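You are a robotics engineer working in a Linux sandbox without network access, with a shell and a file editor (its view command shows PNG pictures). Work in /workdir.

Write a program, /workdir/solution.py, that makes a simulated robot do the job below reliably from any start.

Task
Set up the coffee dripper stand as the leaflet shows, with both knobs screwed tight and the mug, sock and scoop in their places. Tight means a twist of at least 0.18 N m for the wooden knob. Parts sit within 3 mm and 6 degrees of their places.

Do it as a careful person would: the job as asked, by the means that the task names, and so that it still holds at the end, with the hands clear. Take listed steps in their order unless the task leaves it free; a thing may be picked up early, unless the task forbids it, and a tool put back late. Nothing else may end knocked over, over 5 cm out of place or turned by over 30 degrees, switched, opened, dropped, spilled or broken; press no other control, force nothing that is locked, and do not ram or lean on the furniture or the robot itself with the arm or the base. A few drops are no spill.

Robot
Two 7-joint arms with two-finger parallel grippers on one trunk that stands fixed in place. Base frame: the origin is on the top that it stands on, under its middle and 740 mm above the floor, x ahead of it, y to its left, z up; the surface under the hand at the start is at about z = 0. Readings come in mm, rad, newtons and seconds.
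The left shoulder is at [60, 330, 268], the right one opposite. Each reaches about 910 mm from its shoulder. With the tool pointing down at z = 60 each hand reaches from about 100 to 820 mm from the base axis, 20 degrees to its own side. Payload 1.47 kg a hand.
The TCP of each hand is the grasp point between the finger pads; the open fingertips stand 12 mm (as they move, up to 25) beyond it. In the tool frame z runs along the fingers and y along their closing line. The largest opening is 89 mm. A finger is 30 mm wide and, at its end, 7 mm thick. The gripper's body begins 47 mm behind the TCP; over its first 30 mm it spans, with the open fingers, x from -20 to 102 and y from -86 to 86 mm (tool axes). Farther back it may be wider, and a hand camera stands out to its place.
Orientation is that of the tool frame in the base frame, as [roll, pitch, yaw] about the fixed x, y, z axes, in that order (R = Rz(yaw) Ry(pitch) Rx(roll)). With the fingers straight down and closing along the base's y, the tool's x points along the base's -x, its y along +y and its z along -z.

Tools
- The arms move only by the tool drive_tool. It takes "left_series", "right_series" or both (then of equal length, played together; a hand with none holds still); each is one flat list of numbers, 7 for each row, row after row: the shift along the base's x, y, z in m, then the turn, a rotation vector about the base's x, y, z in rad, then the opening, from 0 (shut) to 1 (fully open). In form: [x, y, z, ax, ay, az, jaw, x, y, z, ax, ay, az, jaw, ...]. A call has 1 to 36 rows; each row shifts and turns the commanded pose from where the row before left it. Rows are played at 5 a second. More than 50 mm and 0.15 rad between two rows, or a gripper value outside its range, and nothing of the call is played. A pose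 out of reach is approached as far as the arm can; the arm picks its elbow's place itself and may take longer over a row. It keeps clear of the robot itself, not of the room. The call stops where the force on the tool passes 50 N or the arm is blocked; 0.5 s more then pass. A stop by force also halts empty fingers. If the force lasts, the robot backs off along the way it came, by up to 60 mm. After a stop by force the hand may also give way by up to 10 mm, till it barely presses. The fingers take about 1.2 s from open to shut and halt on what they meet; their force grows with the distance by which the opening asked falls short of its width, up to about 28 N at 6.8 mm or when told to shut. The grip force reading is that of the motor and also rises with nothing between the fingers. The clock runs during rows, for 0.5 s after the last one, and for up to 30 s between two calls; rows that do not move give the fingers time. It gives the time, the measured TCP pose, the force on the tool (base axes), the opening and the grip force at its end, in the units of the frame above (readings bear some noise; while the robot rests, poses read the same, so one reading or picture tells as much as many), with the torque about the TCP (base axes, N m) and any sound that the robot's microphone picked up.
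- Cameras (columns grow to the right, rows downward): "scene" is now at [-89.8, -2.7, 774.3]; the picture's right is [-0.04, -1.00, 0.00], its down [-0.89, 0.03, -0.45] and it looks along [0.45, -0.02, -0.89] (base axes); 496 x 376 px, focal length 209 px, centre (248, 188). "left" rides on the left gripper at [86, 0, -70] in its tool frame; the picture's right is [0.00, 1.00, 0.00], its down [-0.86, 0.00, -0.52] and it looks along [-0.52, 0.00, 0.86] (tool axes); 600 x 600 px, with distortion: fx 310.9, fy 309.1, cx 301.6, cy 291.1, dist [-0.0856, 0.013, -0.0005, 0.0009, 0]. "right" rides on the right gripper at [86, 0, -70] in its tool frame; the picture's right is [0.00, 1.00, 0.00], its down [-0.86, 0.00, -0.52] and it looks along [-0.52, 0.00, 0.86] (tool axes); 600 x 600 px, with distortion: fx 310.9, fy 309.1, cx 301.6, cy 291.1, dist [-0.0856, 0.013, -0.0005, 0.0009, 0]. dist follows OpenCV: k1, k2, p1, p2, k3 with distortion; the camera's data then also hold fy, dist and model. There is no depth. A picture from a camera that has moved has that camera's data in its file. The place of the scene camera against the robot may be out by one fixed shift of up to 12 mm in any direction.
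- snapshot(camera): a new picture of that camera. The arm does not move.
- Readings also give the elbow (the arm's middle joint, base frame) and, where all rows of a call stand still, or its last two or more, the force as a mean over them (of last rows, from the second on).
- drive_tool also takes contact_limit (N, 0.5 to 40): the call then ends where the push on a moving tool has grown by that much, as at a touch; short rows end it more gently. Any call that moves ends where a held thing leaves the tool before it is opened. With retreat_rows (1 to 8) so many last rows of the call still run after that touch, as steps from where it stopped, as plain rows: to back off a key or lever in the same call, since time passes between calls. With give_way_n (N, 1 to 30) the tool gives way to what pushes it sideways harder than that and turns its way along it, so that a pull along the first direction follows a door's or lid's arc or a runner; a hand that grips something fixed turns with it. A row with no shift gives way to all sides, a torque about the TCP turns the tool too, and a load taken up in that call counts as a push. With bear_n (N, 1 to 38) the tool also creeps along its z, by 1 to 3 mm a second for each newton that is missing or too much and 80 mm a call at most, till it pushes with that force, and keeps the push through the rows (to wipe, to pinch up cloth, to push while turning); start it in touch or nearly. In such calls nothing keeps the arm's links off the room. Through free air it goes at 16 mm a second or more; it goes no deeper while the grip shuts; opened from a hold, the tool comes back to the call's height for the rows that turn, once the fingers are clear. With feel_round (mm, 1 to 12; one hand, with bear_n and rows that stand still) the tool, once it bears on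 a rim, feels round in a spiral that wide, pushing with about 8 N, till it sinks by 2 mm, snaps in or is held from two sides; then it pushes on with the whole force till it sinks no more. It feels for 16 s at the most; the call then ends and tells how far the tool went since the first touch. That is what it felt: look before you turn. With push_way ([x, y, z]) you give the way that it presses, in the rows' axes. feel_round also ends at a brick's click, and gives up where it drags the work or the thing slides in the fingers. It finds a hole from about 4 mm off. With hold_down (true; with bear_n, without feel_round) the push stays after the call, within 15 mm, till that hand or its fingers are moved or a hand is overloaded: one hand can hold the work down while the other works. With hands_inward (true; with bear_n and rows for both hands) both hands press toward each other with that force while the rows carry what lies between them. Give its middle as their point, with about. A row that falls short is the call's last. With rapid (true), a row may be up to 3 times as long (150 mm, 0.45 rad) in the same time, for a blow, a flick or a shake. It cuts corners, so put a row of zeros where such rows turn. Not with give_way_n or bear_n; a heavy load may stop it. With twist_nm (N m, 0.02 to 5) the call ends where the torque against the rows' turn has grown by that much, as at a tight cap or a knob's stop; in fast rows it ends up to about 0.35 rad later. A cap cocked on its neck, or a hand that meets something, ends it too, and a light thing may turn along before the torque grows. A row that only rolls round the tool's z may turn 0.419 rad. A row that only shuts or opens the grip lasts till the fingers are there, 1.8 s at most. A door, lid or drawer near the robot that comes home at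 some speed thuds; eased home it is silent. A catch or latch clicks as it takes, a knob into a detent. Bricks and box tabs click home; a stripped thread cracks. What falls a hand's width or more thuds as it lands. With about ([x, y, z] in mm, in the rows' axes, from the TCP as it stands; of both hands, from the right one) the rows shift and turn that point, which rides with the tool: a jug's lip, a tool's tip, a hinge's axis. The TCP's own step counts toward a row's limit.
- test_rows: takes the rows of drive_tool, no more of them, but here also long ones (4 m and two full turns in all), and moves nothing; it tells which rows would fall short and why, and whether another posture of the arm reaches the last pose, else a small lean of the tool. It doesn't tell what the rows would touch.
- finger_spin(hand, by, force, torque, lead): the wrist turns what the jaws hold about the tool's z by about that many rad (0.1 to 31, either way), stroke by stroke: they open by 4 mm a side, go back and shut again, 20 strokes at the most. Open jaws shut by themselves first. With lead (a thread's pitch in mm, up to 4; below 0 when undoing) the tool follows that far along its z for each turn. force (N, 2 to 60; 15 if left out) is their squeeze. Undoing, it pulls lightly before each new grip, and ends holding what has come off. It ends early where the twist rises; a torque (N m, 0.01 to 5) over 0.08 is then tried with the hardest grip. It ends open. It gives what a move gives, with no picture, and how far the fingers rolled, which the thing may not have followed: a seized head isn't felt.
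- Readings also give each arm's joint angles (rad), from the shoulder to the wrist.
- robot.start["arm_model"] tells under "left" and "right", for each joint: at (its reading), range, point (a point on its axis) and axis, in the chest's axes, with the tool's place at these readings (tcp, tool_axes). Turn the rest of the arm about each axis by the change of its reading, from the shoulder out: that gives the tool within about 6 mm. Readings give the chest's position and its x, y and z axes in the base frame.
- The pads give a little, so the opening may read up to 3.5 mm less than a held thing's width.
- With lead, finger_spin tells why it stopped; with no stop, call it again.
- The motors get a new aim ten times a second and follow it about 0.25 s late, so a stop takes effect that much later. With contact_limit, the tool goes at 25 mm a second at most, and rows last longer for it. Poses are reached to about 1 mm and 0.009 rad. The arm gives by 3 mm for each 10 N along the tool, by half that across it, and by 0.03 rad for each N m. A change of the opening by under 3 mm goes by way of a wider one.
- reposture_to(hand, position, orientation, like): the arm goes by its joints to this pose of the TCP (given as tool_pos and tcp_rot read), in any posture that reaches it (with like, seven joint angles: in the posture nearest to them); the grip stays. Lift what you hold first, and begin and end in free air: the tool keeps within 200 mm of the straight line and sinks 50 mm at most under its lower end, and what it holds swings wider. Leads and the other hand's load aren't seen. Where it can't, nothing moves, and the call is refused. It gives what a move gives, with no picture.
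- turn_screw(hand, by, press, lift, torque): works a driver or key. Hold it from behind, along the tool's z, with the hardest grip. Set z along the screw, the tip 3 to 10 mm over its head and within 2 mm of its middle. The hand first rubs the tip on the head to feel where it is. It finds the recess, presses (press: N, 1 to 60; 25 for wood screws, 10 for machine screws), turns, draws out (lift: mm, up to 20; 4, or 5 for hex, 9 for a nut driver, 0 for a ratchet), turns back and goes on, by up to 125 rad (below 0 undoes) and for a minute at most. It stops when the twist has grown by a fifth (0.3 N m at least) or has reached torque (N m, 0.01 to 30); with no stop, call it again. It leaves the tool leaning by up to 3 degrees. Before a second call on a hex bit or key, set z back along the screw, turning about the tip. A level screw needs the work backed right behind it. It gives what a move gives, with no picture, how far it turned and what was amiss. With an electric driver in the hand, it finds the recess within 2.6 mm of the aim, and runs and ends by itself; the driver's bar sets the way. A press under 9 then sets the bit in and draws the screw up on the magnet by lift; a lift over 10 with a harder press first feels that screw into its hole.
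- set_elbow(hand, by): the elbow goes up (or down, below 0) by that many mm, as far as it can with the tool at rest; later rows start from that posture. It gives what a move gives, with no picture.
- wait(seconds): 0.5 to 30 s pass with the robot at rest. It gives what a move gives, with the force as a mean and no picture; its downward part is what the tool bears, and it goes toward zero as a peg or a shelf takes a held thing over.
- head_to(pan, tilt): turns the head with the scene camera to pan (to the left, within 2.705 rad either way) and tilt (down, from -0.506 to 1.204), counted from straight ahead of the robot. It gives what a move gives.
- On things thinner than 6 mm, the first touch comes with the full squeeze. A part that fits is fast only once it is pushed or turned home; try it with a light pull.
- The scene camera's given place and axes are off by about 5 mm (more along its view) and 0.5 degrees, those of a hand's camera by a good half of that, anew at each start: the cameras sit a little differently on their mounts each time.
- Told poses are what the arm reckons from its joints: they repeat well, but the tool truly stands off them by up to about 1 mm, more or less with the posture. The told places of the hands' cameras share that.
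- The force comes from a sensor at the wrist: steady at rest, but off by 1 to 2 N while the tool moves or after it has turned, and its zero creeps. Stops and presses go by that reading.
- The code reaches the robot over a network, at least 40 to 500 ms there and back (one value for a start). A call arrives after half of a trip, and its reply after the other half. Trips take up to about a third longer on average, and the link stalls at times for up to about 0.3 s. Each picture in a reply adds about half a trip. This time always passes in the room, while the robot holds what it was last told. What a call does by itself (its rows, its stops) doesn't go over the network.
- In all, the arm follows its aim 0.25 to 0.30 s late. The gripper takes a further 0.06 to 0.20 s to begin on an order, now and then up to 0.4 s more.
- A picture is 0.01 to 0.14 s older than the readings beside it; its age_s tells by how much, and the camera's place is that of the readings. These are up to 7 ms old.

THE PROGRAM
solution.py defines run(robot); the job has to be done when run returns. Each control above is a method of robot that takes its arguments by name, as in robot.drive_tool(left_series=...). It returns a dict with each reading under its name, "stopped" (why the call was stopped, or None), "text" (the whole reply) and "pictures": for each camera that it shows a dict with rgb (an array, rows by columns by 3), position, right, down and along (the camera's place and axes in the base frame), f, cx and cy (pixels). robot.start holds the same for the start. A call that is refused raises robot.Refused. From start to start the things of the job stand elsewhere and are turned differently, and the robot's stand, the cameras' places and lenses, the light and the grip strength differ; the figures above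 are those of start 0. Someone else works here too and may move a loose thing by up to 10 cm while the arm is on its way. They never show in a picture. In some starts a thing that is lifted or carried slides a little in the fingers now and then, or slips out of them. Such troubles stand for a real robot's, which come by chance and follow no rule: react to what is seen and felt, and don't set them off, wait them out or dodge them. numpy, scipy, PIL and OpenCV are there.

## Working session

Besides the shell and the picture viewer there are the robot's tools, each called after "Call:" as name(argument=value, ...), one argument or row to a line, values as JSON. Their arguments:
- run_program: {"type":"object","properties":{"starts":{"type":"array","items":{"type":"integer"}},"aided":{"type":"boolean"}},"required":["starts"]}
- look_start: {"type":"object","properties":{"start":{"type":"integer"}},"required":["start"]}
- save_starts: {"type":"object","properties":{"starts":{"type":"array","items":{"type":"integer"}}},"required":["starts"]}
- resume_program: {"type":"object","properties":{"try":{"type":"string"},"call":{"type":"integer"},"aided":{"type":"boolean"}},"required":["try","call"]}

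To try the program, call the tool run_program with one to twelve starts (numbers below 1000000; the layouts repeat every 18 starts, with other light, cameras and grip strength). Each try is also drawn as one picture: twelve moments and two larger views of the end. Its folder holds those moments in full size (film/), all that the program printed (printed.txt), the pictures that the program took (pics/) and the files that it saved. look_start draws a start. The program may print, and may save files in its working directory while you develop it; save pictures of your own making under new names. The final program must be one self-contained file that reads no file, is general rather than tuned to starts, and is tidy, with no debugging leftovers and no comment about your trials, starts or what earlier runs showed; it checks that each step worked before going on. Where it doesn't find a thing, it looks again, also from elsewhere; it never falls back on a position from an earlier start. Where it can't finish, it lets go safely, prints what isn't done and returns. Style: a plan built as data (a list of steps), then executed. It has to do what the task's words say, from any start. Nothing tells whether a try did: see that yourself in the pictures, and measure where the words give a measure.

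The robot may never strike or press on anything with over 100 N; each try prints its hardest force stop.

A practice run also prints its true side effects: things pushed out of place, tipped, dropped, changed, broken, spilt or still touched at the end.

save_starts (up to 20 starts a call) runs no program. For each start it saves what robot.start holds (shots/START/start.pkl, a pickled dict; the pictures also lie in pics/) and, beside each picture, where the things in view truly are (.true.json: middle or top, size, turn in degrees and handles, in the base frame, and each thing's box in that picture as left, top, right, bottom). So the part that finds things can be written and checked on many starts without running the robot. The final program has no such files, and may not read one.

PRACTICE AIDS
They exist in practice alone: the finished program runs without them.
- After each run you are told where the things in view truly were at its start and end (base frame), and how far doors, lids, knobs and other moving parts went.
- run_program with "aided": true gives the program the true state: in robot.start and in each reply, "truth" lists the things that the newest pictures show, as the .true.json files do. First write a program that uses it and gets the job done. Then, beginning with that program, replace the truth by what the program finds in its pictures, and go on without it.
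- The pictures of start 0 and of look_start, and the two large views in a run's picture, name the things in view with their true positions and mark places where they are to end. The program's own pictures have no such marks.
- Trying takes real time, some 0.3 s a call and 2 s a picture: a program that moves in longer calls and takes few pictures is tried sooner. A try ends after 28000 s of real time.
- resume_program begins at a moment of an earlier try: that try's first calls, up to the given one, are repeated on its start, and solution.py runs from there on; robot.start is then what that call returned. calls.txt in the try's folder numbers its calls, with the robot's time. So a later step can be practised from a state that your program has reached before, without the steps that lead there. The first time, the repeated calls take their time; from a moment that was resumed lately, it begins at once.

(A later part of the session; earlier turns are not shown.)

```bash
cd /workdir; cat src/60_views.py src/62_search.py src/64_fit.py
```

```text
# ------------------------------------------------------------------------------------------------------- pictures

# For warmth, redness and brightness: where a colour begins, is full, starts to fade and ends.
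COLOURS = {
    "red wood": ((0.3, 0.8, 5, 6), None, None),
    "light wood": ((0.18, 0.36, 0.85, 1.2), (-1, -0.9, 0.06, 0.12), None),
    "brass": ((0.18, 0.4, 5, 6), (-2, -1.9, 0.0, 0.05), None),
    "clay": ((0.2, 0.4, 0.95, 1.2), (0.02, 0.07, 1, 2), None),
    "cloth": ((0.1, 0.2, 0.5, 0.7), (-1, -0.9, 0.0, 0.04), None),
    "blue": ((-6, -5, -0.5, -0.25), None, None),
    "paper": ((0.0, 0.08, 0.3, 0.45), None, (0.1, 0.3, 1.0, 1.3)),
    "grey": ((-0.4, -0.2, 0.08, 0.18), None, None),
}


class View:
    """One picture, with its camera's geometry and the parts of the robot that may stand in it.

    The camera stands off its told place by two twists: `mount`, shared by all its pictures, and this picture's `own`.
    """

    def __init__(self, camera, picture, world, mount):
        self.camera, self.mount, self.own = camera, mount, np.zeros(6)
        self.rgb = np.asarray(picture["rgb"], np.float32)
        self.size = np.array(self.rgb.shape[1::-1])
        axes = Rotation.from_matrix(np.c_[picture["right"], picture["down"], picture["along"]]).as_matrix()
        self.told = make_pose(picture["position"], axes)
        self.focal = np.array([picture["f"], picture.get("fy", picture["f"])])
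        self.middle = np.array([picture["cx"], picture["cy"]]) - 0.5
        self.lens = np.array(picture.get("dist", np.zeros(5)), float)
        self.tools = dict(world.tool)
        self.robot = robot_bodies(world, camera)
        self.update()
        self.hidden = self.robot_mask()
        self.tones, self.likeness = self.balanced_tones(world), {}

    def update(self):
        self.pose = self.told @ from_twist(self.mount + self.own)
        self.eye = self.pose[:3, 3]

    def pose_of(self, thing):
        """Where a thing was when the picture was taken."""
        return self.tools[thing.holder] @ thing.in_tool if thing.holder else thing.pose

    def project(self, points):
        """Pixels of points; those behind the camera or far off its axis land far outside the picture."""
        local = (points - self.eye) @ self.pose[:3, :3]
        depth = np.maximum(local[..., 2], 1e-3)
        x, y = local[..., 0] / depth, local[..., 1] / depth
        k1, k2, p1, p2, k3 = self.lens
        r2 = np.minimum(x * x + y * y, 3.0)
        scale = 1 + r2 * (k1 + r2 * (k2 + r2 * k3))
        bent = np.stack([x * scale + 2 * p1 * x * y + p2 * (r2 + 2 * np.minimum(x * x, 3)),
                         y * scale + 2 * p2 * x * y + p1 * (r2 + 2 * np.minimum(y * y, 3))], -1)
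        return np.clip(bent * self.focal + self.middle, -2e4, 2e4)

    def rays(self, pixels):
        """Directions through pixels, scaled to a depth of 1."""
        flat = cv2.undistortPoints(((pixels - self.middle) / self.focal)[:, None], np.eye(3), self.lens)[:, 0]
        return np.c_[flat, np.ones(len(flat))] @ self.pose[:3, :3].T

    def depth(self, points):
        return (points - self.eye) @ self.pose[:3, 2]

    def on_plane(self, pixels, height):
        rays = self.rays(pixels)
        return self.eye + rays * ((height - self.eye[2]) / np.minimum(rays[:, 2], -1e-3))[:, None]

    def frames(self, pixels, border=0):
        return ((pixels >= border) & (pixels <= self.size - 1 - border)).all(-1)

    def sample(self, image, pixels):
        """Values of an image at an array (rows, columns, 2) of pixels; zero outside."""
        return cv2.remap(image, pixels.astype(np.float32), None, cv2.INTER_LINEAR)

    def fill(self, mask, corners, value=1):
        """Paints a convex piece, cut off just in front of the camera."""
        depth = self.depth(corners)
        front, back = corners[depth > 12], corners[depth <= 12]
        if len(front) < 1:
            return
        share = ((depth[depth > 12] - 12)[:, None] / (depth[depth > 12][:, None] - depth[depth <= 12]))[..., None]
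        corners = np.r_[front, (front[:, None] + share * (back - front[:, None])).reshape(-1, 3)]
        corners = corners[cv2.convexHull(self.project(corners).astype(np.float32), returnPoints=False)[:, 0]]
        outline = np.linspace(corners, np.roll(corners, -1, 0), 6, endpoint=False, axis=1).reshape(-1, 3)
        cv2.fillPoly(mask, [self.project(outline).round().astype(np.int32)], value)

    def robot_mask(self):
        mask = np.zeros(self.size[::-1], np.uint8)
        for pose, solid in self.robot:
            self.fill(mask, apply(pose, solid.corners))
        return cv2.dilate(mask, np.ones((5, 5), np.uint8)) > 0

    def balanced_tones(self, world):
        """Warmth, redness and brightness of each pixel, counted from those of the grey table."""
        red, green, blue = np.moveaxis(np.log(cv2.GaussianBlur(self.rgb, (0, 0), 0.6) + 6), 2, 0)
        tones = np.dstack([red - blue, (red + blue) / 2 - green, green])
        rows, columns = np.nonzero(~self.hidden[::5, ::5])
        points = self.on_plane(np.c_[columns, rows] * 5.0, 0.0)
        on_top = norm(points - (100, 0, 0), axis=1) < 300 if world.table is None else world.inside_table(points) > 20
        seen = tones[rows * 5, columns * 5]
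        neutral = np.abs(seen[:, 0]) < 0.4
        seen = seen[neutral & on_top] if (neutral & on_top).sum() > 150 else seen[neutral]
        return tones - np.median(seen[np.abs(seen[:, 0] - np.percentile(seen[:, 0], 15)) < 0.1], 0)

    def like(self, colour):
        """How much each pixel looks like a colour, from 0 to 1."""
        if colour not in self.likeness:
            shares = [np.interp(self.tones[..., channel], limits, (0, 1, 1, 0))
                      for channel, limits in enumerate(COLOURS[colour]) if limits]
            print_size = 9 if colour == "paper" else 1
            self.likeness[colour] = cv2.morphologyEx(np.prod(shares, axis=0).astype(np.float32), cv2.MORPH_CLOSE,
                                                     np.ones((print_size, print_size)))
        return self.likeness[colour]


BALL = Solid(np.concatenate([ring(np.cos(a), np.sin(a), count=10) for a in (-1.3, -0.7, 0, 0.7, 1.3)]) * 1.08)


def robot_bodies(world, camera):
    """The robot as (pose, convex solid) pairs, less the housing of the camera that looks."""
    bodies = [(np.eye(4), solid) for solid in COLUMNS + (TRUNK[:3] if camera == "scene" else TRUNK)]
    for hand in HANDS:
        solids = hand_solids(world.opening[hand]) + ([] if hand == camera else CAMERA_HOUSING)
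        bodies += [(world.tool[hand], solid) for solid in solids]
        centres, radii, _, _ = link_balls(hand, world.joints[hand])
        pieces = [np.r_[BALL.corners * radii[i] + centres[i], BALL.corners * radii[i + 1] + centres[i + 1]]
                  for i in range(LINK_COUNT - 1)]
        bodies += [(np.eye(4), Solid(corners)) for corners in pieces]
    return bodies


# -------------------------------------------------------------------------------------------------- finding things

def find_table(views, cell=PLANK / 16):
    """Pose of the table's rectangle, from the edges and plank seams that the views show in the plane of its top."""
    ticks = np.arange(-140, 141) * cell
    plane = np.stack(np.broadcast_arrays(ticks[None, :], ticks[:, None], 0.0), -1)
    total, count = np.zeros(plane.shape[:2] + (5,), np.float32), np.zeros(plane.shape[:2] + (1,), np.float32)
    for view in views:
        pixels = view.project(plane)
        known = cv2.erode(view.sample((~view.hidden).astype(np.float32), pixels), np.ones((5, 5))) > 0.99
        smooth = cv2.medianBlur(view.tones, 5)
        tones = view.sample(smooth, pixels)[..., ::2] * np.float32((3, 1))
        seams = np.clip(view.tones[..., 2] - smooth[..., 2], 0, 0.08) * view.like("grey")
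        seams = view.sample(cv2.dilate(seams, np.ones((3, 3))), pixels)
        total += np.dstack([*np.gradient(cv2.GaussianBlur(tones, (0, 0), 0.8), axis=(1, 0)), seams]) * known[..., None]
        count += known[..., None]
    slopes, seams = np.split(total / np.maximum(count, 1), [4], axis=2)
    slopes, seams = slopes / (norm(slopes, axis=2, keepdims=True) + 0.05), seams[..., 0] / 0.08
    half_x, half_y = np.round(TABLE_HALF / cell).astype(int)
    best = (-np.inf, None)
    for yaw in range(180):
        frame, spin = turn(2, yaw), cv2.getRotationMatrix2D((140, 140), yaw, 1.0)
        turned, lines = (cv2.warpAffine(image, spin, seams.shape) for image in (slopes, seams))
        along, across = (np.hypot(*(turned[..., c] * frame[0, k] + turned[..., c + 2] * frame[1, k] for c in (0, 1)))
                         for k in (0, 1))
        lines = lines - (np.roll(lines, 3, 0) + np.roll(lines, -3, 0)) / 2
        sides, lines = (cv2.blur(image, (2 * half_x + 1, 1)) * half_x for image in (across - along, lines))
        ends = cv2.blur(along - across, (1, 2 * half_y + 1)) * half_y
        score = sum(np.roll(sides, k * half_y, 0) + np.roll(ends, k * half_x, 1) for k in (1, -1))
        score += sum(np.roll(lines, 16 * k, 0) for k in range(-2, 3))
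        for foot in apply(inverse(frame), list(SHOULDER.values())):
            score[:, np.abs(ticks - foot[0]) > TABLE_HALF[0] - 30] = -np.inf
            score[np.abs(ticks - foot[1]) > TABLE_HALF[1] - 30] = -np.inf
        row, column = np.unravel_index(score.argmax(), score.shape)
        if score[row, column] > best[0]:
            best = (score[row, column], frame @ shift(ticks[column], ticks[row]))
    return best[1]


def covered(view, things):
    """Mask of the pixels that the robot or these things take up."""
    mask = np.zeros(view.size[::-1], np.uint8)
    for thing in things:
        for solid in thing.shape.solids:
            view.fill(mask, apply(view.pose_of(thing), solid.corners))
    grow = 2 * int(view.focal[0] / 110) + 1
    return (cv2.dilate(mask, np.ones((grow, grow), np.uint8)) > 0) | view.hidden


class Evidence:
    """How well the colours in some views bear out a shape at given poses; other things' pixels count for nothing."""

    def __init__(self, world, views, thing):
        self.world, self.views, self.shape = world, views, thing.shape
        self.palette = sorted(set(self.shape.colours))
        self.dot_layer = np.array([self.palette.index(colour) for colour in self.shape.dot_colours])
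        self.maps, self.free = [], []
        for view in views:
            others = [other for other in world.located() if other is not thing and not (
                thing.shape is SOCK and other.shape is BEAKER)]
            free = ~covered(view, others)
            against = 0.35 + 0.65 * view.like("grey")
            layers = [(view.like(colour) - (1 - view.like(colour)) * against) * free for colour in self.palette]
            self.maps.append(np.pad(np.array(layers, np.float32), ((0, 0), (1, 1), (1, 1))))
            self.free.append(np.pad(free, 1))

    def weigh(self, poses, index, count=None):
        """For each pose, in one view: the pixels for it less those against it, the pixels seen, and all of its pixels."""
        view, shape, dots = self.views[index], self.shape, slice(count)
        rotations = np.swapaxes(poses[:, :3, :3], 1, 2)
        points = shape.dots[dots] @ rotations + poses[:, None, :3, 3]
        facing = np.einsum("pnj,pnj->pn", shape.normals[dots] @ rotations, view.eye - points)
        weight = np.maximum(facing, 0) * view.focal[0] ** 2 / np.maximum(view.depth(points), 100) ** 3
        weight *= shape.dot_area * len(shape.dots) / points.shape[1]
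        column, row = np.moveaxis(np.clip(view.project(points) + 1.5, 0, view.size + 1).astype(int), 2, 0)
        return ((weight * self.maps[index][self.dot_layer[dots], row, column]).sum(1),
                (weight * self.free[index][row, column]).sum(1), weight.sum(1))

    def score(self, poses):
        return sum(self.weigh(poses, index, 400)[0] for index in range(len(self.views)))

    def judge(self, pose):
        """The share of the visible surface that has the right colour (-1 to 1), and the share that is best seen."""
        support, seen, whole = np.array([self.weigh(pose[None], index) for index in range(len(self.views))])[..., 0].T
        return support.sum() / max(seen.sum(), 1.0), (seen / np.maximum(whole, 1.0)).max()

    def seeds(self, index, rest, spacing):
        """Places on the table near which a view shows the shape's colours."""
        view = self.views[index]
        shown = cv2.morphologyEx(np.uint8(self.maps[index].max(0)[1:-1, 1:-1] > 0.3), cv2.MORPH_OPEN, np.ones((3, 3)))
        rows, columns = np.nonzero(shown[::2, ::2])
        if not len(rows):
            return np.zeros((0, 2))
        points = view.on_plane(np.c_[columns, rows] * 2.0, apply(rest, self.shape.centre)[2])
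        cells = np.unique(np.round(points[self.world.inside_table(points) > -10, :2] / spacing), axis=0)
        reach = int(min(0.4 * self.shape.radius, 32) / spacing)
        around = np.array(list(itertools.product(range(-reach, reach + 1), repeat=2)))
        places = np.unique((cells[:, None] + around).reshape(-1, 2), axis=0) * spacing
        return places[self.world.inside_table(np.c_[places, np.zeros(len(places))]) > 0.3 * self.shape.radius - 20]

    def best_poses(self, rests, first=0):
        """For each way of lying, the pose on the table that fits best, with its score; tries the views from `first` on."""
        random, found = np.random.default_rng(2), []
        spacing = float(np.clip(self.shape.radius / 10, 5, 20))
        for rest in rests:
            centred = shift(*-apply(rest, self.shape.centre)[:2]) @ rest
            round_ = self.shape.spins and abs(rest[2, 2]) > 0.99
            yaws = [0.0] if round_ else np.radians(np.arange(0, 360, 15 if self.shape.radius < 80 else 10))
            tries = []
            for index in range(first, len(self.views)):
                places = np.array([(x, y, yaw) for x, y in self.seeds(index, rest, spacing) for yaw in yaws])
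                if len(places):
                    scores = np.concatenate([self.weigh(laid(part, centred), index, 70)[0]
                                             for part in np.array_split(places, len(places) // 3000 + 1)])
                    tries += distinct(places[np.argsort(-scores)[:600]], self.shape.radius)
            if not tries:
                continue
            tries = np.array(tries)
            for size in (1.0, 0.7, 0.5, 0.3, 0.2, 0.1):
                moves = random.normal(0, 1, (len(tries), 30, 3)) * size * (spacing, spacing, 0.2 * (not round_))
                moves[:, 0] = 0
                moved = tries[:, None] + moves
                scores = self.score(laid(moved.reshape(-1, 3), centred)).reshape(len(tries), -1)
                order = np.argsort(-scores.max(1))[:max(3, len(tries) * 2 // 3)]
                tries = moved[order, scores[order].argmax(1)]
            found.append((scores.max(), laid(tries[:1], centred)[0]))
        return sorted(found, key=lambda entry: -entry[0])


class SheetEvidence(Evidence):
    """The leaflet is large, flat and often close to a camera, so its pixels are counted along their rays."""

    def weigh(self, poses, index, count=None):
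        view, sheets = self.views[index], poses @ SHEET
        pixels = evenly_spread(6 * (count or 600))[:, :2] * (view.size - 1)
        column, row = (pixels + 1.5).astype(int).T
        eye = np.einsum("pj,pjk->pk", view.eye - sheets[:, :3, 3], sheets[:, :3, :3])[:, None]
        rays = view.rays(pixels) @ sheets[:, :3, :3]
        t = -eye[..., 1:2] / np.where(np.abs(rays[..., 1:2]) < 1e-6, 1e-6, rays[..., 1:2])
        weight = ((np.abs(eye + t * rays)[..., ::2] < SHEET_HALF) & (t > 0)).all(-1) * view.size.prod() / len(pixels)
        return weight @ self.maps[index][0, row, column], weight @ self.free[index][row, column], weight.sum(1)


def laid(places, rest):
    """Poses from rows of (x, y, yaw)."""
    poses = np.tile(np.eye(4), (len(places), 1, 1))
    poses[:, :3, :3], poses[:, :2, 3] = axis_rotation(2, places[:, 2]), places[:, :2]
    return poses @ rest


def distinct(places, radius, count=6):
    """The first few of the rows (x, y, yaw) that are not near one another."""
    kept = []
    while len(places) and len(kept) < count:
        kept.append(places[0])
        turned = np.abs(np.angle(np.exp(1j * (places[:, 2] - places[0, 2]))))
        places = places[(norm(places[:, :2] - places[0, :2], axis=1) > 0.4 * radius) | (turned > 0.7)]
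    return kept


# ------------------------------------------------------------------------------------------- measuring by the edges

def spread(sideways, upward, tilt, yaw):
    """How far a pose may be off, in mm and degrees, as six standard deviations in base axes (if held: tool axes)."""
    return np.array([sideways, sideways, upward, *np.radians((tilt, tilt, yaw))])


LYING_FLAT, LYING_LOOSELY = spread(20, 0.05, 0.03, 20), spread(20, 3, 6, 20)
SEATED, STANDING_FAST, FLAT_AND_FAST = spread(2, 2, 2, 6), spread(1.5, 0.4, 0.4, 2), spread(1.5, 0.03, 0.02, 2)
HELD = np.array([3, 1.2, 3, *np.radians((1.2, 3, 1.5))])
MOUNT_SPREAD, VIEW_SPREAD = spread(2, 2, 0.25, 0.25), spread(0.6, 0.6, 0.12, 0.12)
WIDE_SEARCH, NARROW_SEARCH = (14, 10, 7, 4, 3, 2.5), (5, 3.5, 2.5, 2.5)


@dataclass
class Support:
    """The share of a thing's visible outline that lies on an edge, and the number of points that were tried."""
    share: float
    count: int

    @property
    def merit(self):
        return self.count * (self.share - 0.45)

    @property
    def confirms(self):
        return self.share >= 0.5 and self.count >= 15

    @property
    def denies(self):
        return self.share < 0.35 and self.count >= 30


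def sight_blocked(world, view, thing, points):
    """Which points near a thing's outline are hidden by something else, or lie against something of its colour."""
    rays = points - view.eye
    distance, blocked = norm(rays, axis=1), np.zeros(len(points), bool)
    for other in world.located():
        pose = view.pose_of(other)
        near = norm(np.cross(apply(pose, other.shape.centre) - view.eye, rays), axis=1) < other.shape.radius * distance
        if other is not thing and near.any():
            hit = other.shape.first_hit(apply(inverse(pose), view.eye), rays[near] @ pose[:3, :3])
            alike = other.shape.colours[0] == thing.shape.colours[0]
            blocked[near] |= hit < (np.inf if alike else 1 - 4 / distance[near])
    column, row = np.clip(view.project(points).round().astype(int), 0, view.size - 1).T
    behind = np.flatnonzero(view.hidden[row, column] & ~blocked)
    for pose, solid in view.robot if len(behind) else ():
        enter, leave = solid.crossing(apply(inverse(pose), view.eye), rays[behind] @ pose[:3, :3])
        blocked[behind] |= (enter < leave) & (leave > 0) & (enter < 1.01)
    return blocked


def outline(world, view, thing):
    """Points on the edges of a thing that a view shows, in the thing's frame, with their outward steps and colours."""
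    shape, pose = thing.shape, view.pose_of(thing)
    eye = apply(inverse(pose), view.eye)
    shown = np.flatnonzero((shape.edge_faces @ np.r_[eye, 1]).prod(1) < 0)
    starts, ends = np.swapaxes(shape.edge_ends[shown], 0, 1)
    middles = (starts + ends) / 2 - eye
    counts = norm(np.cross(ends - starts, middles), axis=1) / (middles ** 2).sum(1) * view.focal[0] / 2.5
    marks = np.arange(0.5, counts.sum(), max(1.0, counts.sum() / 500))
    which = np.searchsorted(np.cumsum(counts), marks)
    edge, along = shown[which], (ends - starts)[which]
    points = starts[which] + along * ((np.cumsum(counts)[which] - marks) / counts[which])[:, None]
    outward = unit(np.cross(along, points - eye))
    outward *= (np.sign((outward * shape.edge_away[edge]).sum(1)) * norm(points - eye, axis=1) / view.focal[0])[:, None]
    hit = shape.first_hit(eye, points + outward - eye)
    keep = np.where(shape.edge_is_rim[edge], hit > 1 - 1.5 / norm(points - eye, axis=1), np.isinf(hit))
    keep &= view.frames(view.project(apply(pose, points)), 6)
    for hole in shape.holes:
        keep &= shape.edge_is_rim[edge] | ~hole.contains(points)
    for side in (2.5, -2.5):
        keep[keep] = ~sight_blocked(world, view, thing, apply(pose, (points + side * outward)[keep]))
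    return points[keep], outward[keep], shape.edge_colours[edge][keep]


def edge_offsets(view, pixels, normals, colours, reach):
    """How far outward along each normal the picture shows the edge of that colour, and how clearly (0 to 1)."""
    offsets = np.arange(-reach - 4, reach + 4.1, 0.5)
    lines = pixels[:, None] + offsets[:, None] * normals[:, None]
    sideways = normals[:, None, ::-1] * (1, -1)
    rgb = sum(view.sample(view.rgb, lines + k * sideways) for k in (-1, 0, 1)) / 3
    like = np.zeros(lines.shape[:2])
    for colour in set(colours):
        like[colours == colour] = view.sample(view.like(colour), lines[colours == colour])
    slope = ndimage.gaussian_filter1d(rgb, 1.5, axis=1, order=1)
    slope = norm(slope - 0.6 * slope.mean(2, keepdims=True), axis=2)
    contrast = slope / (ndimage.uniform_filter1d(rgb.mean(2), 7, axis=1) + 20)
    like = ndimage.uniform_filter1d(like, 4, axis=1)
    middle, before, after = slope[:, 8:-8], slope[:, 7:-9], slope[:, 9:-7]
    clarity = (contrast / (contrast + 0.025))[:, 8:-8] * (0.25 + 0.75 * like[:, 4:-12]) * (1 - 0.4 * like[:, 13:-3])
    clarity *= (middle >= before) & (middle > after)
    best = np.arange(len(pixels)), (clarity * (1 - 0.35 * (offsets[8:-8] / reach) ** 2)).argmax(1)
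    bend = np.minimum(before[best] + after[best] - 2 * middle[best], -1e-6)
    return offsets[8:-8][best[1]] + 0.25 * np.clip((before[best] - after[best]) / bend, -1, 1), clarity[best]


def edge_equations(world, view, thing, reach):
    """Misses in pixels, their clarity, and how they change with a twist of the thing and with one of the camera."""
    local, outward, colours = outline(world, view, thing)
    if len(local) < 5:
        return None
    pose = view.pose_of(thing)
    points = apply(pose, local)
    pixels = view.project(points)
    jacobian = np.stack([view.project(points + 0.1 * axis) - pixels for axis in (X, Y, Z)], 2) * 10
    outward = outward @ pose[:3, :3].T
    along = np.einsum("nij,nj->ni", jacobian, np.cross(outward, points - view.eye))
    normals = unit(along[:, ::-1] * (1, -1))
    normals *= np.sign(np.einsum("ni,nij,nj->n", normals, jacobian, outward))[:, None]
    misses, clarity = edge_offsets(view, pixels, normals, colours, reach)
    gain = np.einsum("ni,nij->nj", normals, jacobian)
    by_thing = np.c_[gain @ pose[:3, :3], np.cross(local - thing.shape.centre, gain @ pose[:3, :3])]
    by_camera = -np.c_[gain @ view.pose[:3, :3], np.cross(points - view.eye, gain) @ view.pose[:3, :3]]
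    return misses, clarity, by_thing, by_camera


def fit(world, views, spreads, reaches=WIDE_SEARCH, calibrate=False):
    """Moves things, and a little the cameras, until their outlines lie on the edges in the views.

    spreads maps each thing, the base first, to how far its pose may be off. Gives each thing's support.
    """
    cameras = sorted({view.camera for view in views}) if calibrate else []
    slots = {key: np.arange(6) + 6 * index for index, key in enumerate([*spreads, *views, *cameras])}
    state, prior = np.zeros(6 * len(slots)), np.zeros((6 * len(slots),) * 2)
    first_poses = {thing: thing.pose @ shift(*thing.shape.centre) for thing in spreads}
    for thing, deviations in spreads.items():
        whiten = np.kron(np.eye(2), (thing.in_tool if thing.holder else thing.pose)[:3, :3]) / deviations[:, None]
        prior[np.ix_(slots[thing], slots[thing])] = whiten.T @ whiten + np.diag([0, 0, 0, 0, 0, 1e8 * thing.shape.spins])
    for view in views:
        state[slots[view]], prior[slots[view], slots[view]] = view.own, VIEW_SPREAD ** -2
        if calibrate:
            state[slots[view.camera]], prior[slots[view.camera], slots[view.camera]] = view.mount, MOUNT_SPREAD ** -2
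    for reach in reaches:
        rows, misses, clarity, owners = [np.zeros((0, len(state)))], [], [], []
        for view, thing in itertools.product(views, spreads):
            found = edge_equations(world, view, thing, reach)
            if found:
                rows.append(np.zeros((len(found[0]), len(state))))
                rows[-1][:, slots[thing]], rows[-1][:, slots[view]] = found[2:]
                if calibrate:
                    rows[-1][:, slots[view.camera]] = found[3]
                misses, clarity, owners = misses + list(found[0]), clarity + list(found[1]), owners + [thing] * len(found[0])
        rows, misses, clarity, step = np.concatenate(rows), np.array(misses), np.array(clarity), np.zeros(len(state))
        for scale in np.geomspace(reach / 2, max(reach / 6, 0.5), 4):
            weights = np.clip(3 * clarity - 0.3, 0, 1) / (1 + ((misses - rows @ step) / scale) ** 2) ** 1.5 / max(scale, 0.8) ** 2
            step = np.linalg.solve(rows.T * weights @ rows + prior, rows.T @ (weights * misses) - prior @ state)
        state = state + step
        for thing, pose in first_poses.items():
            world.put(thing, pose @ from_twist(state[slots[thing]]) @ shift(*-thing.shape.centre))
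        for view in views:
            view.own = state[slots[view]]
            if calibrate:
                view.mount[:] = state[slots[view.camera]]
            view.update()
    on_edge = (np.abs(misses - rows @ step) < 1.2) & (clarity > 0.15)
    return {thing: Support(on_edge[own].sum() / max(own.sum(), 1), own.sum())
            for thing in spreads for own in [np.array([owner is thing for owner in owners], bool)]}


def best_fit(world, views, thing, spreads, poses, searches=(WIDE_SEARCH,)):
    """Fits a thing from each of some poses, with its landmarks; keeps the best outcome if the edges bear it out."""
    def state():
        return [(part, part.pose) for part in spreads], [(view, view.own) for view in views]

    def restore(parts, twists):
        for part, pose in parts:
            world.put(part, pose)
        for view, view.own in twists:
            view.update()

    first, outcomes = state(), []
    for pose, reaches in itertools.product(poses, searches):
        world.put(thing, pose)
        outcomes.append((fit(world, views, spreads, reaches)[thing], state()))
        restore(*first)
    support, best = max(outcomes, key=lambda outcome: (outcome[0].confirms, outcome[0].merit + 3 * (outcome is outcomes[0])))
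    if support.confirms:
        restore(*best)
    return support
```

```bash
cd /workdir; cat src/66_eyes.py src/70_planner.py
```

```text
# ---------------------------------------------------------------------------------------------------------- looking

HEAD_PANS, HEAD_TILT = (-1.1, -2.2, 1.1, 2.2, 0.0), 1.2
TALLEST_LOOSE_THING = 115.0
SURVEY_TARGETS = [(x, y, 0) for y in (-150, 170) for x in (-360, 0, 360)]
FROM_HIGH_ABOVE = [(elevation, distance) for distance in (450, 380, 520) for elevation in (80, 65, 50)]
FROM_ABOVE = [(elevation, distance) for distance in (240, 300, 380) for elevation in (75, 60, 45)]
FROM_THE_SIDE = [(elevation, distance) for distance in (220, 280, 350) for elevation in (25, 38, 12, 52)]
FROM_AFAR = [(elevation, distance) for distance in (380, 450, 320) for elevation in (30, 42, 20)]
SLIDES = [shift(x, 0, z) @ turn(1, angle) for x in (0, 14, -14) for z in (0, 12) for angle in (0, 12, -12)][1:]


def viewing_pose(target, azimuth, elevation, distance, roll):
    """The tool pose from which the hand's camera sees a target a little above the fingers."""
    facing = shift(*target) @ turn(2, azimuth) @ turn(1, 90 - elevation) @ shift(z=distance) @ turn(0, 180)
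    return facing @ turn(2, roll) @ turn(0, -15) @ inverse(CAMERA_IN_TOOL)


def hidden_share(world, hand, eye, points, sought):
    """The share of some points that the other arm, the trunk or things other than those sought hide from an eye."""
    rays, balls = points - eye, world.arm_balls(OTHER[hand])
    along = np.clip((balls[:, :3] - eye) @ rays.T / (rays ** 2).sum(1), 0, 1)
    hidden = (norm(eye + along[..., None] * rays - balls[:, None, :3], axis=2) < balls[:, 3:] + 2).any(0)
    for solid in TRUNK + COLUMNS:
        enter, leave = solid.crossing(eye, rays)
        hidden |= (enter < leave) & (leave > 0) & (enter < 1)
    for thing in world.located():
        near = norm(np.cross(thing.centre - eye, unit(rays)), axis=1).min() < thing.shape.radius
        if near and thing not in sought:
            hidden |= thing.shape.first_hit(apply(inverse(thing.pose), eye), rays @ thing.pose[:3, :3]) < 0.99
    return hidden.mean()


def viewpoints(world, hand, points, stances, sought=(), earlier=()):
    """A few (cost, hand, posture) from which a hand sees some points.

    stances lists (elevation, distance) in order of preference. The line of sight should differ from the earlier ones.
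    """
    target, mover = points.mean(0), Mover(world, hand, world.opening[hand], slack=TRAVEL_SLACK + 4)
    poses, costs = [], []
    for (rank, (elevation, distance)), azimuth in itertools.product(enumerate(stances), range(0, 360, 20)):
        sight = direction(azimuth, elevation)
        rolled = np.array([viewing_pose(target, azimuth, elevation, distance, roll) for roll in range(0, 360, 45)])
        reach = norm(rolled[:, :3, 3] - 240 * rolled[:, :3, 2] - SHOULDER[hand], axis=1)
        rolled = rolled[(reach > 270) & (reach < 680)]
        rolled = rolled[mover.hand_room(rolled) >= 0] if len(rolled) else rolled
        if len(rolled):
            sameness = max([abs(sight @ unit(view.eye - target)) for view in earlier], default=0)
            cost = 0.12 * rank + 8 * max(sameness - 0.55, 0)
            cost += 6 * hidden_share(world, hand, target + distance * sight, points, sought)
            poses += list(rolled)
            costs += [cost] * len(rolled)
    effort = [np.dot(gap(world.tool[hand], pose), (1 / 900, 1 / 200)) + 0.5 * max(pose[2, 2] + 0.3, 0)
              + 0.4 * max(unit(SHOULDER[hand] - pose[:3, 3]) @ pose[:3, 2], 0) for pose in poses]
    found = []
    for index in np.argsort(np.add(costs, effort))[:150]:
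        joints, strain = mover.ranked_postures(poses[index])
        if len(joints):
            found.append((costs[index] + 0.6 * strain[0], hand, joints[0]))
        if len(found) >= 12:
            break
    return found


def landmarks_of(thing):
    return apply(thing.pose, thing.shape.dots[:24])


def looseness(thing):
    return LYING_LOOSELY if thing.shape in (SOCK, SCOOP) or 3 < tilt_of(thing.pose) < 87 else LYING_FLAT


class Eyes:
    """Takes pictures and keeps the world's record of the things up to date."""

    def __init__(self, body):
        self.body, self.world = body, body.world
        self.mounts = {camera: np.zeros(6) for camera in ("scene", *HANDS)}

    def picture(self, camera):
        reply = self.body.call("snapshot", camera=camera)
        return View(camera, reply["pictures"][camera], self.world, self.mounts[camera])

    def look(self, points, stances, sought=(), earlier=(), hands=HANDS):
        """Takes a picture of some points with whichever free hand gets the better view."""
        return self.picture(self.body.travel([option for hand in hands if not self.world.load_of(hand)
                                              for option in viewpoints(self.world, hand, points, stances, sought, earlier)]))

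    def look_round(self, points, stances, sought, count, hands=HANDS):
        """Pictures of some points from different sides, as many of `count` as the arms can take."""
        views = []
        with suppress(Blocked):
            for _ in range(count):
                views.append(self.look(points, stances, sought, views, hands))
        return views

    def find_room(self):
        """Finds the table and the leaflet, which stands with its back to the wall."""
        world, leaflet, views = self.world, self.world["leaflet"], []
        for pan in HEAD_PANS:
            self.body.call("head_to", pan=pan, tilt=HEAD_TILT)
            views.append(self.picture("scene"))
        world.table = find_table(views)
        views += [self.picture(hand) for hand in HANDS]
        evidence = SheetEvidence(world, views, leaflet)
        for _, pose in evidence.best_poses(LEAFLET.starts):
            leaflet.pose = pose if evidence.judge(pose)[0] > 0.2 else None
        if world.table[:3, 1] @ (-X if leaflet.pose is None else leaflet.pose[:3, 1]) < 0:
            world.table = world.table @ turn(2, 180)
        return views[-2:]

    def search(self, thing, views, rests, first=0):
        """Looks for a thing in the views from `first` on, and checks it in all of them; tells whether it was found."""
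        evidence = Evidence(self.world, views, thing)
        found = evidence.best_poses(rests, first)
        poses = [pose for score, pose in found if score > 0.6 * found[0][0] and evidence.judge(pose)[0] > 0.25]
        if poses:
            self.world.put(thing, poses[0])
            if not self.measure_loose(thing, views, poses).confirms:
                self.world.forget(thing)
        return thing.pose is not None

    def measure_loose(self, thing, views, poses):
        """Fits a thing that lies by itself, from each of some poses and from their lookalikes."""
        poses = [pose @ change for pose in poses for change in [np.eye(4), *thing.shape.lookalikes]]
        return best_fit(self.world, views, thing, {thing: looseness(thing)}, poses)

    def frame_spreads(self):
        return {part: FLAT_AND_FAST if part.shape is BASE else STANDING_FAST for part in self.world.frame()}

    def measure_on_stand(self, thing, views, guesses=()):
        """Fits a thing that is held over the stand or sits on it, with the stand's frame; it may be at some guesses."""
        own = {thing: HELD if thing.holder else SEATED}
        if guesses:
            best_fit(self.world, views, thing, own, [thing.pose, *guesses])
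        return best_fit(self.world, views, thing, {**self.frame_spreads(), **own}, [thing.pose], (NARROW_SEARCH, WIDE_SEARCH))

    def survey(self, views, things, fallen=False):
        """Looks over the table, front first, until some things are found or every part of it was seen twice."""
        world, targets, searched = self.world, apply(self.world.table, SURVEY_TARGETS), 0
        world.floor = TALLEST_LOOSE_THING * (len(things) > 1)
        try:
            for count, target in enumerate([*targets, *targets]):
                with suppress(Blocked):
                    views.append(self.look(target + ring(150, 0, count=8), FROM_HIGH_ABOVE,
                                           earlier=views[-len(targets):][:1] if count >= len(targets) else ()))
                if count >= 2:
                    if all([self.search(thing, views, thing.shape.lies if fallen else thing.shape.starts, searched)
                            for thing in things if thing.pose is None]):
                        return
                    searched = len(views)
        finally:
            world.floor = 0.0

    def calibrate(self):
        """Learns how the hands' cameras sit on their mounts, from views of the base; tells whether that worked."""
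        base, views = self.world["base"], []
        if base.pose is None:
            self.find_anywhere(base)
        for hand, stances in itertools.product(HANDS, (FROM_ABOVE, FROM_ABOVE[::-1], FROM_ABOVE)):
            with suppress(Blocked):
                views.append(self.look(landmarks_of(base), stances, [base], views[-2:], [hand]))
        if not self.measure_loose(base, views, [base.pose]).confirms:
            self.find_again(base, views[-1:])
            raise Trouble("the base was not where it had been seen")
        seen = [thing for thing in self.world.located()
                if norm(thing.centre - base.centre) < 300 and thing.shape is not LEAFLET]
        return fit(self.world, views, {thing: looseness(thing) for thing in seen}, calibrate=True)[base].confirms

    def find_again(self, thing, views=()):
        """Looks for a thing that is not where it was: in the views at hand, round its last place, then everywhere."""
        around, views = np.r_[thing.centre[:2], 0] + ring(130, 0, count=8), list(views)
        self.world.last_seen.update(self.world.poses())
        self.world.forget(thing)
        if views and self.search(thing, views, thing.shape.lies):
            return
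        for _ in range(2):
            with suppress(Blocked):
                views.append(self.look(around, FROM_HIGH_ABOVE, earlier=views))
                if self.search(thing, views, thing.shape.lies, len(views) - 1):
                    return
        self.find_anywhere(thing)

    def find_anywhere(self, thing):
        self.survey([], [thing], fallen=True)
        if thing.pose is None:
            raise Lost(f"the {thing.name} is nowhere to be seen")

    def gone_near(self, thing, views):
        """The loose things near a thing that the views show to be no longer where they were."""
        return [other for other in self.world.located() if other is not thing and other.seat is None and not other.holder
                and other.shape is not LEAFLET and norm(other.centre - thing.centre) < 220 and self.is_gone(other, views)]

    def is_still_at(self, thing, pose, hand, tolerance):
        """Measures a thing anew with a hand's camera; says no if it has moved by more than so many mm or degrees."""
        views = [self.picture(hand)]
        if thing.seat is not None:
            self.measure_frame(views)
        elif best_fit(self.world, views, thing, {thing: looseness(thing)}, [pose]).denies:
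            return False
        return max(gap(thing.pose, pose)) < tolerance

    def confirm(self, thing, views):
        """Measures a loose thing in fresh views; finds it and its neighbours again, and says no, if they were moved."""
        gone = self.gone_near(thing, views)
        there = self.measure_loose(thing, views, [thing.pose]).confirms
        if not there:
            self.find_again(thing, views)
        for other in gone:
            with suppress(Lost):
                self.find_again(other, views)
        return there and not gone

    def is_gone(self, thing, views):
        share, seen = Evidence(self.world, views, thing).judge(thing.pose)
        return seen > 0.6 and share < -0.1

    def inspect(self, thing):
        """Takes a close look at a loose thing, wherever it is by now."""
        if thing.pose is None:
            self.find_anywhere(thing)
        views = []
        for _ in range(3):
            views = [self.look(landmarks_of(thing), FROM_ABOVE, [thing], views)]
            if self.confirm(thing, views):
                return True
        raise Trouble(f"the {thing.name} cannot be made out")

    def measure_frame(self, views):
        """Fits the base and what stands on it; if it is not there any more, it is found again."""
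        base = self.world["base"]
        support = best_fit(self.world, views, base, self.frame_spreads(), [base.pose])
        if support.denies and support.count > 120:
            self.find_again(base, views)
            raise Trouble("the base has moved")

    def sees_load(self, thing):
        """Measures a held thing against the stand from where the cameras are; says no if either is not there."""
        views = [self.picture(hand) for hand in HANDS]
        return not self.measure_on_stand(thing, views).denies and not self.is_gone(self.world["base"], views)

    def measure_load(self, thing, point):
        """Measures a held thing against the stand near the point where they are to meet; tells whether that worked."""
        world, hand = self.world, thing.holder
        nearest = sorted(apply(thing.pose, thing.shape.dots[:60]), key=lambda dot: norm(dot - point))
        views = self.look_round(np.r_[point + ring(14, 2, count=6), nearest[:12:2]], FROM_THE_SIDE, [thing], 2)
        views.append(self.picture(hand))
        self.measure_frame(views)
        support = self.measure_on_stand(thing, views)
        if support.share < 0.6:
            support = self.measure_on_stand(thing, views, [world.tool[hand] @ slide @ thing.in_tool for slide in SLIDES])
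        return not support.denies


# ------------------------------------------------------------------------------------- choosing how to carry a thing

LIFTS = (25.0, 45.0, 70.0, 100.0, 130.0, 170.0)
LEG_COST, USUAL_STRAIN, SHUNNED = 3.0, 1.0, 3.0


@dataclass(eq=False)
class Place:
    """A pose in which a thing can be left, and how far it has to rise from there to be free of everything."""
    pose: np.ndarray
    final: bool = False
    cost: float = 0.0
    lift: float = None


@dataclass
class Stance:
    """An arm's postures at a place: drawn back along its fingers, at the grasp, and with the thing lifted."""
    strain: float
    backed: np.ndarray
    gripping: np.ndarray
    lifted: np.ndarray


@dataclass
class Leg:
    """One carry of a thing, by one hand in one grasp, with the cost of the whole way that it begins."""
    hand: str
    grasp: Grasp
    start: Place
    end: Place
    cost: float


class Planner:
    """Finds the fewest and easiest carries that bring a thing to one of its goals, by way of other places if need be.

    A key is a hand with a grasp. `shunned` lists (hand, tool pose) where something went wrong before.
    """

    def __init__(self, world, thing, shunned=()):
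        self.world, self.thing, self.shunned, self.movers = world, thing, shunned, {}
        self.grasps = [grasp for grasp in thing.shape.grasps if self.suits(grasp)]
        if thing.holder:
            width = world.opening[thing.holder]
            self.grasps.insert(0, Grasp(inverse(thing.in_tool), width, min(width + 18, FULL_OPENING)))
        self.keys = list(itertools.product(HANDS, self.grasps))
        self.key_costs = np.array([LEG_COST + grasp.cost for _, grasp in self.keys])

    def suits(self, grasp):
        """Whether the open hand gets round the thing itself."""
        balls = np.r_[finger_balls(grasp.opening), palm_balls(grasp.opening)]
        points = np.array([apply(grasp.pose @ shift(z=-back), balls[:, :3]) for back in (0, 12, 24)])
        return (self.thing.shape.distance(points) - balls[:, 3]).min() > 1

    def mover(self, hand, opening):
        if (hand, opening) not in self.movers:
            self.movers[hand, opening] = Mover(self.world, hand, opening, self.thing, seating=True, alone=True)
        return self.movers[hand, opening]

    def free_lift(self, pose):
        balls = self.thing.shape.balls
        room = self.mover("left", 0).room(np.array([apply(raised(pose, lift), balls[:, :3]) for lift in LIFTS]), balls[:, 3])
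        return next((lift for lift, left in zip(LIFTS, room) if left > 8), LIFTS[1])

    def guesses(self, place):
        """For each key at a place: what it costs the hand to get in there, and a guess at the arm's strain."""
        if place.lift is None:
            place.lift = self.free_lift(place.pose)
        tools, openings = np.array([place.pose @ grasp.pose for grasp in self.grasps]), np.array([g.opening for g in self.grasps])
        cost = np.zeros(len(tools))
        for opening in set(openings):
            rows, mover = openings == opening, self.mover("left", opening)
            room = np.min([mover.hand_room(poses) for poses in (
                tools[rows], tools[rows] @ shift(z=-APPROACH / 2), tools[rows] @ shift(z=-APPROACH),
                raised(tools[rows], place.lift / 2), raised(tools[rows], place.lift))], axis=0)
            cost[rows] = np.where(room >= 0, 0.8 * (mover.hand_room(raised(tools[rows], 6)) < 5), np.inf)
        costs = {hand: cost + place.cost for hand in HANDS}
        for hand, tool in self.shunned:
            costs[hand] += SHUNNED * (norm(tools[:, :3] - tool[:3], axis=1) @ (100, 0, 100, 1) < 45)
        reach = np.array([norm(tools[:, :3, 3] - 247 * tools[:, :3, 2] - SHOULDER[hand], axis=1) for hand in HANDS])
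        strain = np.where((reach > 120) & (reach < 715), USUAL_STRAIN + ((reach - 470) / 300) ** 2, np.inf)
        return np.ravel(list(costs.values())), strain.ravel()

    def stances(self, hand, grasp, place):
        """The ways in which an arm can work at a place, the most comfortable first."""
        tool, mover = place.pose @ grasp.pose, self.mover(hand, grasp.opening)
        candidates, strains = mover.ranked_postures(tool)
        for joints, strain in list(zip(candidates, strains))[:30:6]:
            ends = [mover.straight_way(joints, end) for end in (tool @ shift(z=-APPROACH), raised(tool, place.lift))]
            if all(end is not None for end in ends):
                ends = np.array(ends)
                cramped = np.maximum(12 - mover.arm_room(ends), 0).sum() / 12 + 4 * max(0.3 - limit_margin(ends).min(), 0)
                yield Stance(strain + cramped, ends[0], joints, ends[1])

    def first_leg(self, places):
        """The first carry of the best way from where the thing is to a final one of the places, or None."""
        places = [Place(self.thing.pose), *places]
        (squeezes, strains), checked = np.swapaxes([self.guesses(place) for place in places], 0, 1), set()
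        if self.thing.holder:
            squeezes[0] = 0
            strains[0] = [0 if hand == self.thing.holder and grasp is self.grasps[0] else np.inf for hand, grasp in self.keys]
            checked = {(0, key) for key in range(len(self.keys))}
        for _ in range(1500):
            cost, legs = cheapest_legs(squeezes + strains, self.key_costs, [place.final for place in places])
            if legs is None:
                break
            unchecked = [(row, key) for start, key, end in legs for row in (start, end) if (row, key) not in checked]
            if not unchecked:
                start, key, end = legs[0]
                return Leg(*self.keys[key], places[start], places[end], cost)
            row, key = unchecked[0]
            strains[row, key] = next((stance.strain for stance in self.stances(*self.keys[key], places[row])), np.inf)
            checked.add((row, key))
        return None

    def free_way(self, hand, grasp, stance, stroke):
        """The postures in which a hand takes the thing along as much of a stroke, a list of poses, as it can."""
        return self.mover(hand, grasp.opening).free_way(stance.gripping, [pose @ grasp.pose for pose in stroke])

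    def turning_stances(self):
        """(cost, hand, grasp, stance) for each key that can turn the thing where it is, the likeliest first."""
        place = Place(self.thing.pose, lift=LIFTS[0])
        squeezes, strains = self.guesses(place)
        for key in np.argsort(squeezes + strains + self.key_costs):
            hand, grasp = self.keys[key]
            if grasp.for_turning and np.isfinite(squeezes[key] + strains[key]):
                for stance in itertools.islice(self.stances(hand, grasp, place), 1):
                    yield squeezes[key] + stance.strain + self.key_costs[key], hand, grasp, stance

    def turning_key(self, stroke):
        """The key that takes the thing furthest along a stroke with the least strain."""
        options = [(cost + 2 * len(stroke) / len(way), hand, grasp)
                   for cost, hand, grasp, stance in itertools.islice(self.turning_stances(), 60)
                   for way in [self.free_way(hand, grasp, stance, stroke)] if way]
        if not options:
            raise Trouble(f"no hand can get at the {self.thing.name} to turn it")
        return min(options, key=lambda option: option[0])[1:]

    def open_sides(self):
        """From how many sides a hand can get at the thing to turn it."""
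        return len({round(heading(grasp.pose[:3, 2])) for _, _, grasp, _ in self.turning_stances()})

    def slide_ends(self):
        """The poses to which the thing can be shifted over the table and then turned, the nearest first."""
        start, balls, ends = self.thing.pose, self.thing.shape.balls, []

        def room(poses):
            points = np.array([apply(pose, balls[:, :3]) for pose in poses])
            return np.minimum(self.mover("left", 0).room(points, balls[:, 3], floor=False),
                              self.world.inside_table(points).min(1) - 30)

        least = min(room([start])[0] - 0.5, 4)
        for distance, azimuth in [(0, 0), *itertools.product((35, 70, 110), range(0, 360, 30))]:
            shifted = shift(*distance * direction(azimuth)) @ start
            for angle in range(-125, 126, 25) if room(shifting(start, shifted)).min() >= least else ():
                if room(turning(shifted, angle)).min() >= least:
                    ends.append((distance + abs(angle), shifted @ turn(2, angle)))
        return [pose for _, pose in sorted(ends, key=lambda end: end[0])]

    def resting_places(self, final=False):
        """For each way in which the thing can lie and face, the two best free spots of the table."""
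        world, shape, places = self.world, self.thing.shape, []
        spots = np.array([(x, y, 0.0) for x in range(-100, 700, 40) for y in range(-450, 600, 40)])
        spots = spots[world.inside_table(spots) > 60]
        awkward = np.max([np.abs(norm(spots - SHOULDER[hand], axis=1) - 560) for hand in HANDS], axis=0)
        for rest, yaw in itertools.product(shape.rests, range(0, 360, 45)):
            pose = turn(2, yaw) @ shift(*-apply(rest, shape.centre)[:2]) @ rest
            points = spots[:, None] + apply(pose, shape.balls[:, :3])
            room = np.minimum(self.mover("left", 0).room(points, shape.balls[:, 3] + 20, floor=False) + 20,
                              world.inside_table(points).min(1) - 40)
            merit = np.where(room > 18, room - awkward / 8, -np.inf)
            for _ in range(2):
                if np.isfinite(merit.max()):
                    places.append(Place(shift(*spots[merit.argmax()]) @ pose, final))
                    merit[norm(spots - spots[merit.argmax()], axis=1) < 130] = -np.inf
        return places


def cheapest_legs(costs, key_costs, finals, most=3):
    """The cost and the list of (start row, key, end row) of the cheapest way from row 0 to a final row of the costs."""
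    totals = np.r_[0.0, np.full(len(costs) - 1, np.inf)]
    ways, best = [[] for _ in costs], (np.inf, None)
    for _ in range(most):
        picked = totals[:, None] + costs
        starts, placed = picked.argmin(0), picked.min(0) + key_costs + costs
        totals, keys = placed.min(1), placed.argmin(1)
        totals[0] = np.inf
        ways = [ways[starts[key]] + [(starts[key], key, row)] for row, key in enumerate(keys)]
        best = min([best] + [(totals[row], ways[row]) for row in np.flatnonzero(finals)], key=lambda entry: entry[0])
    return best
```

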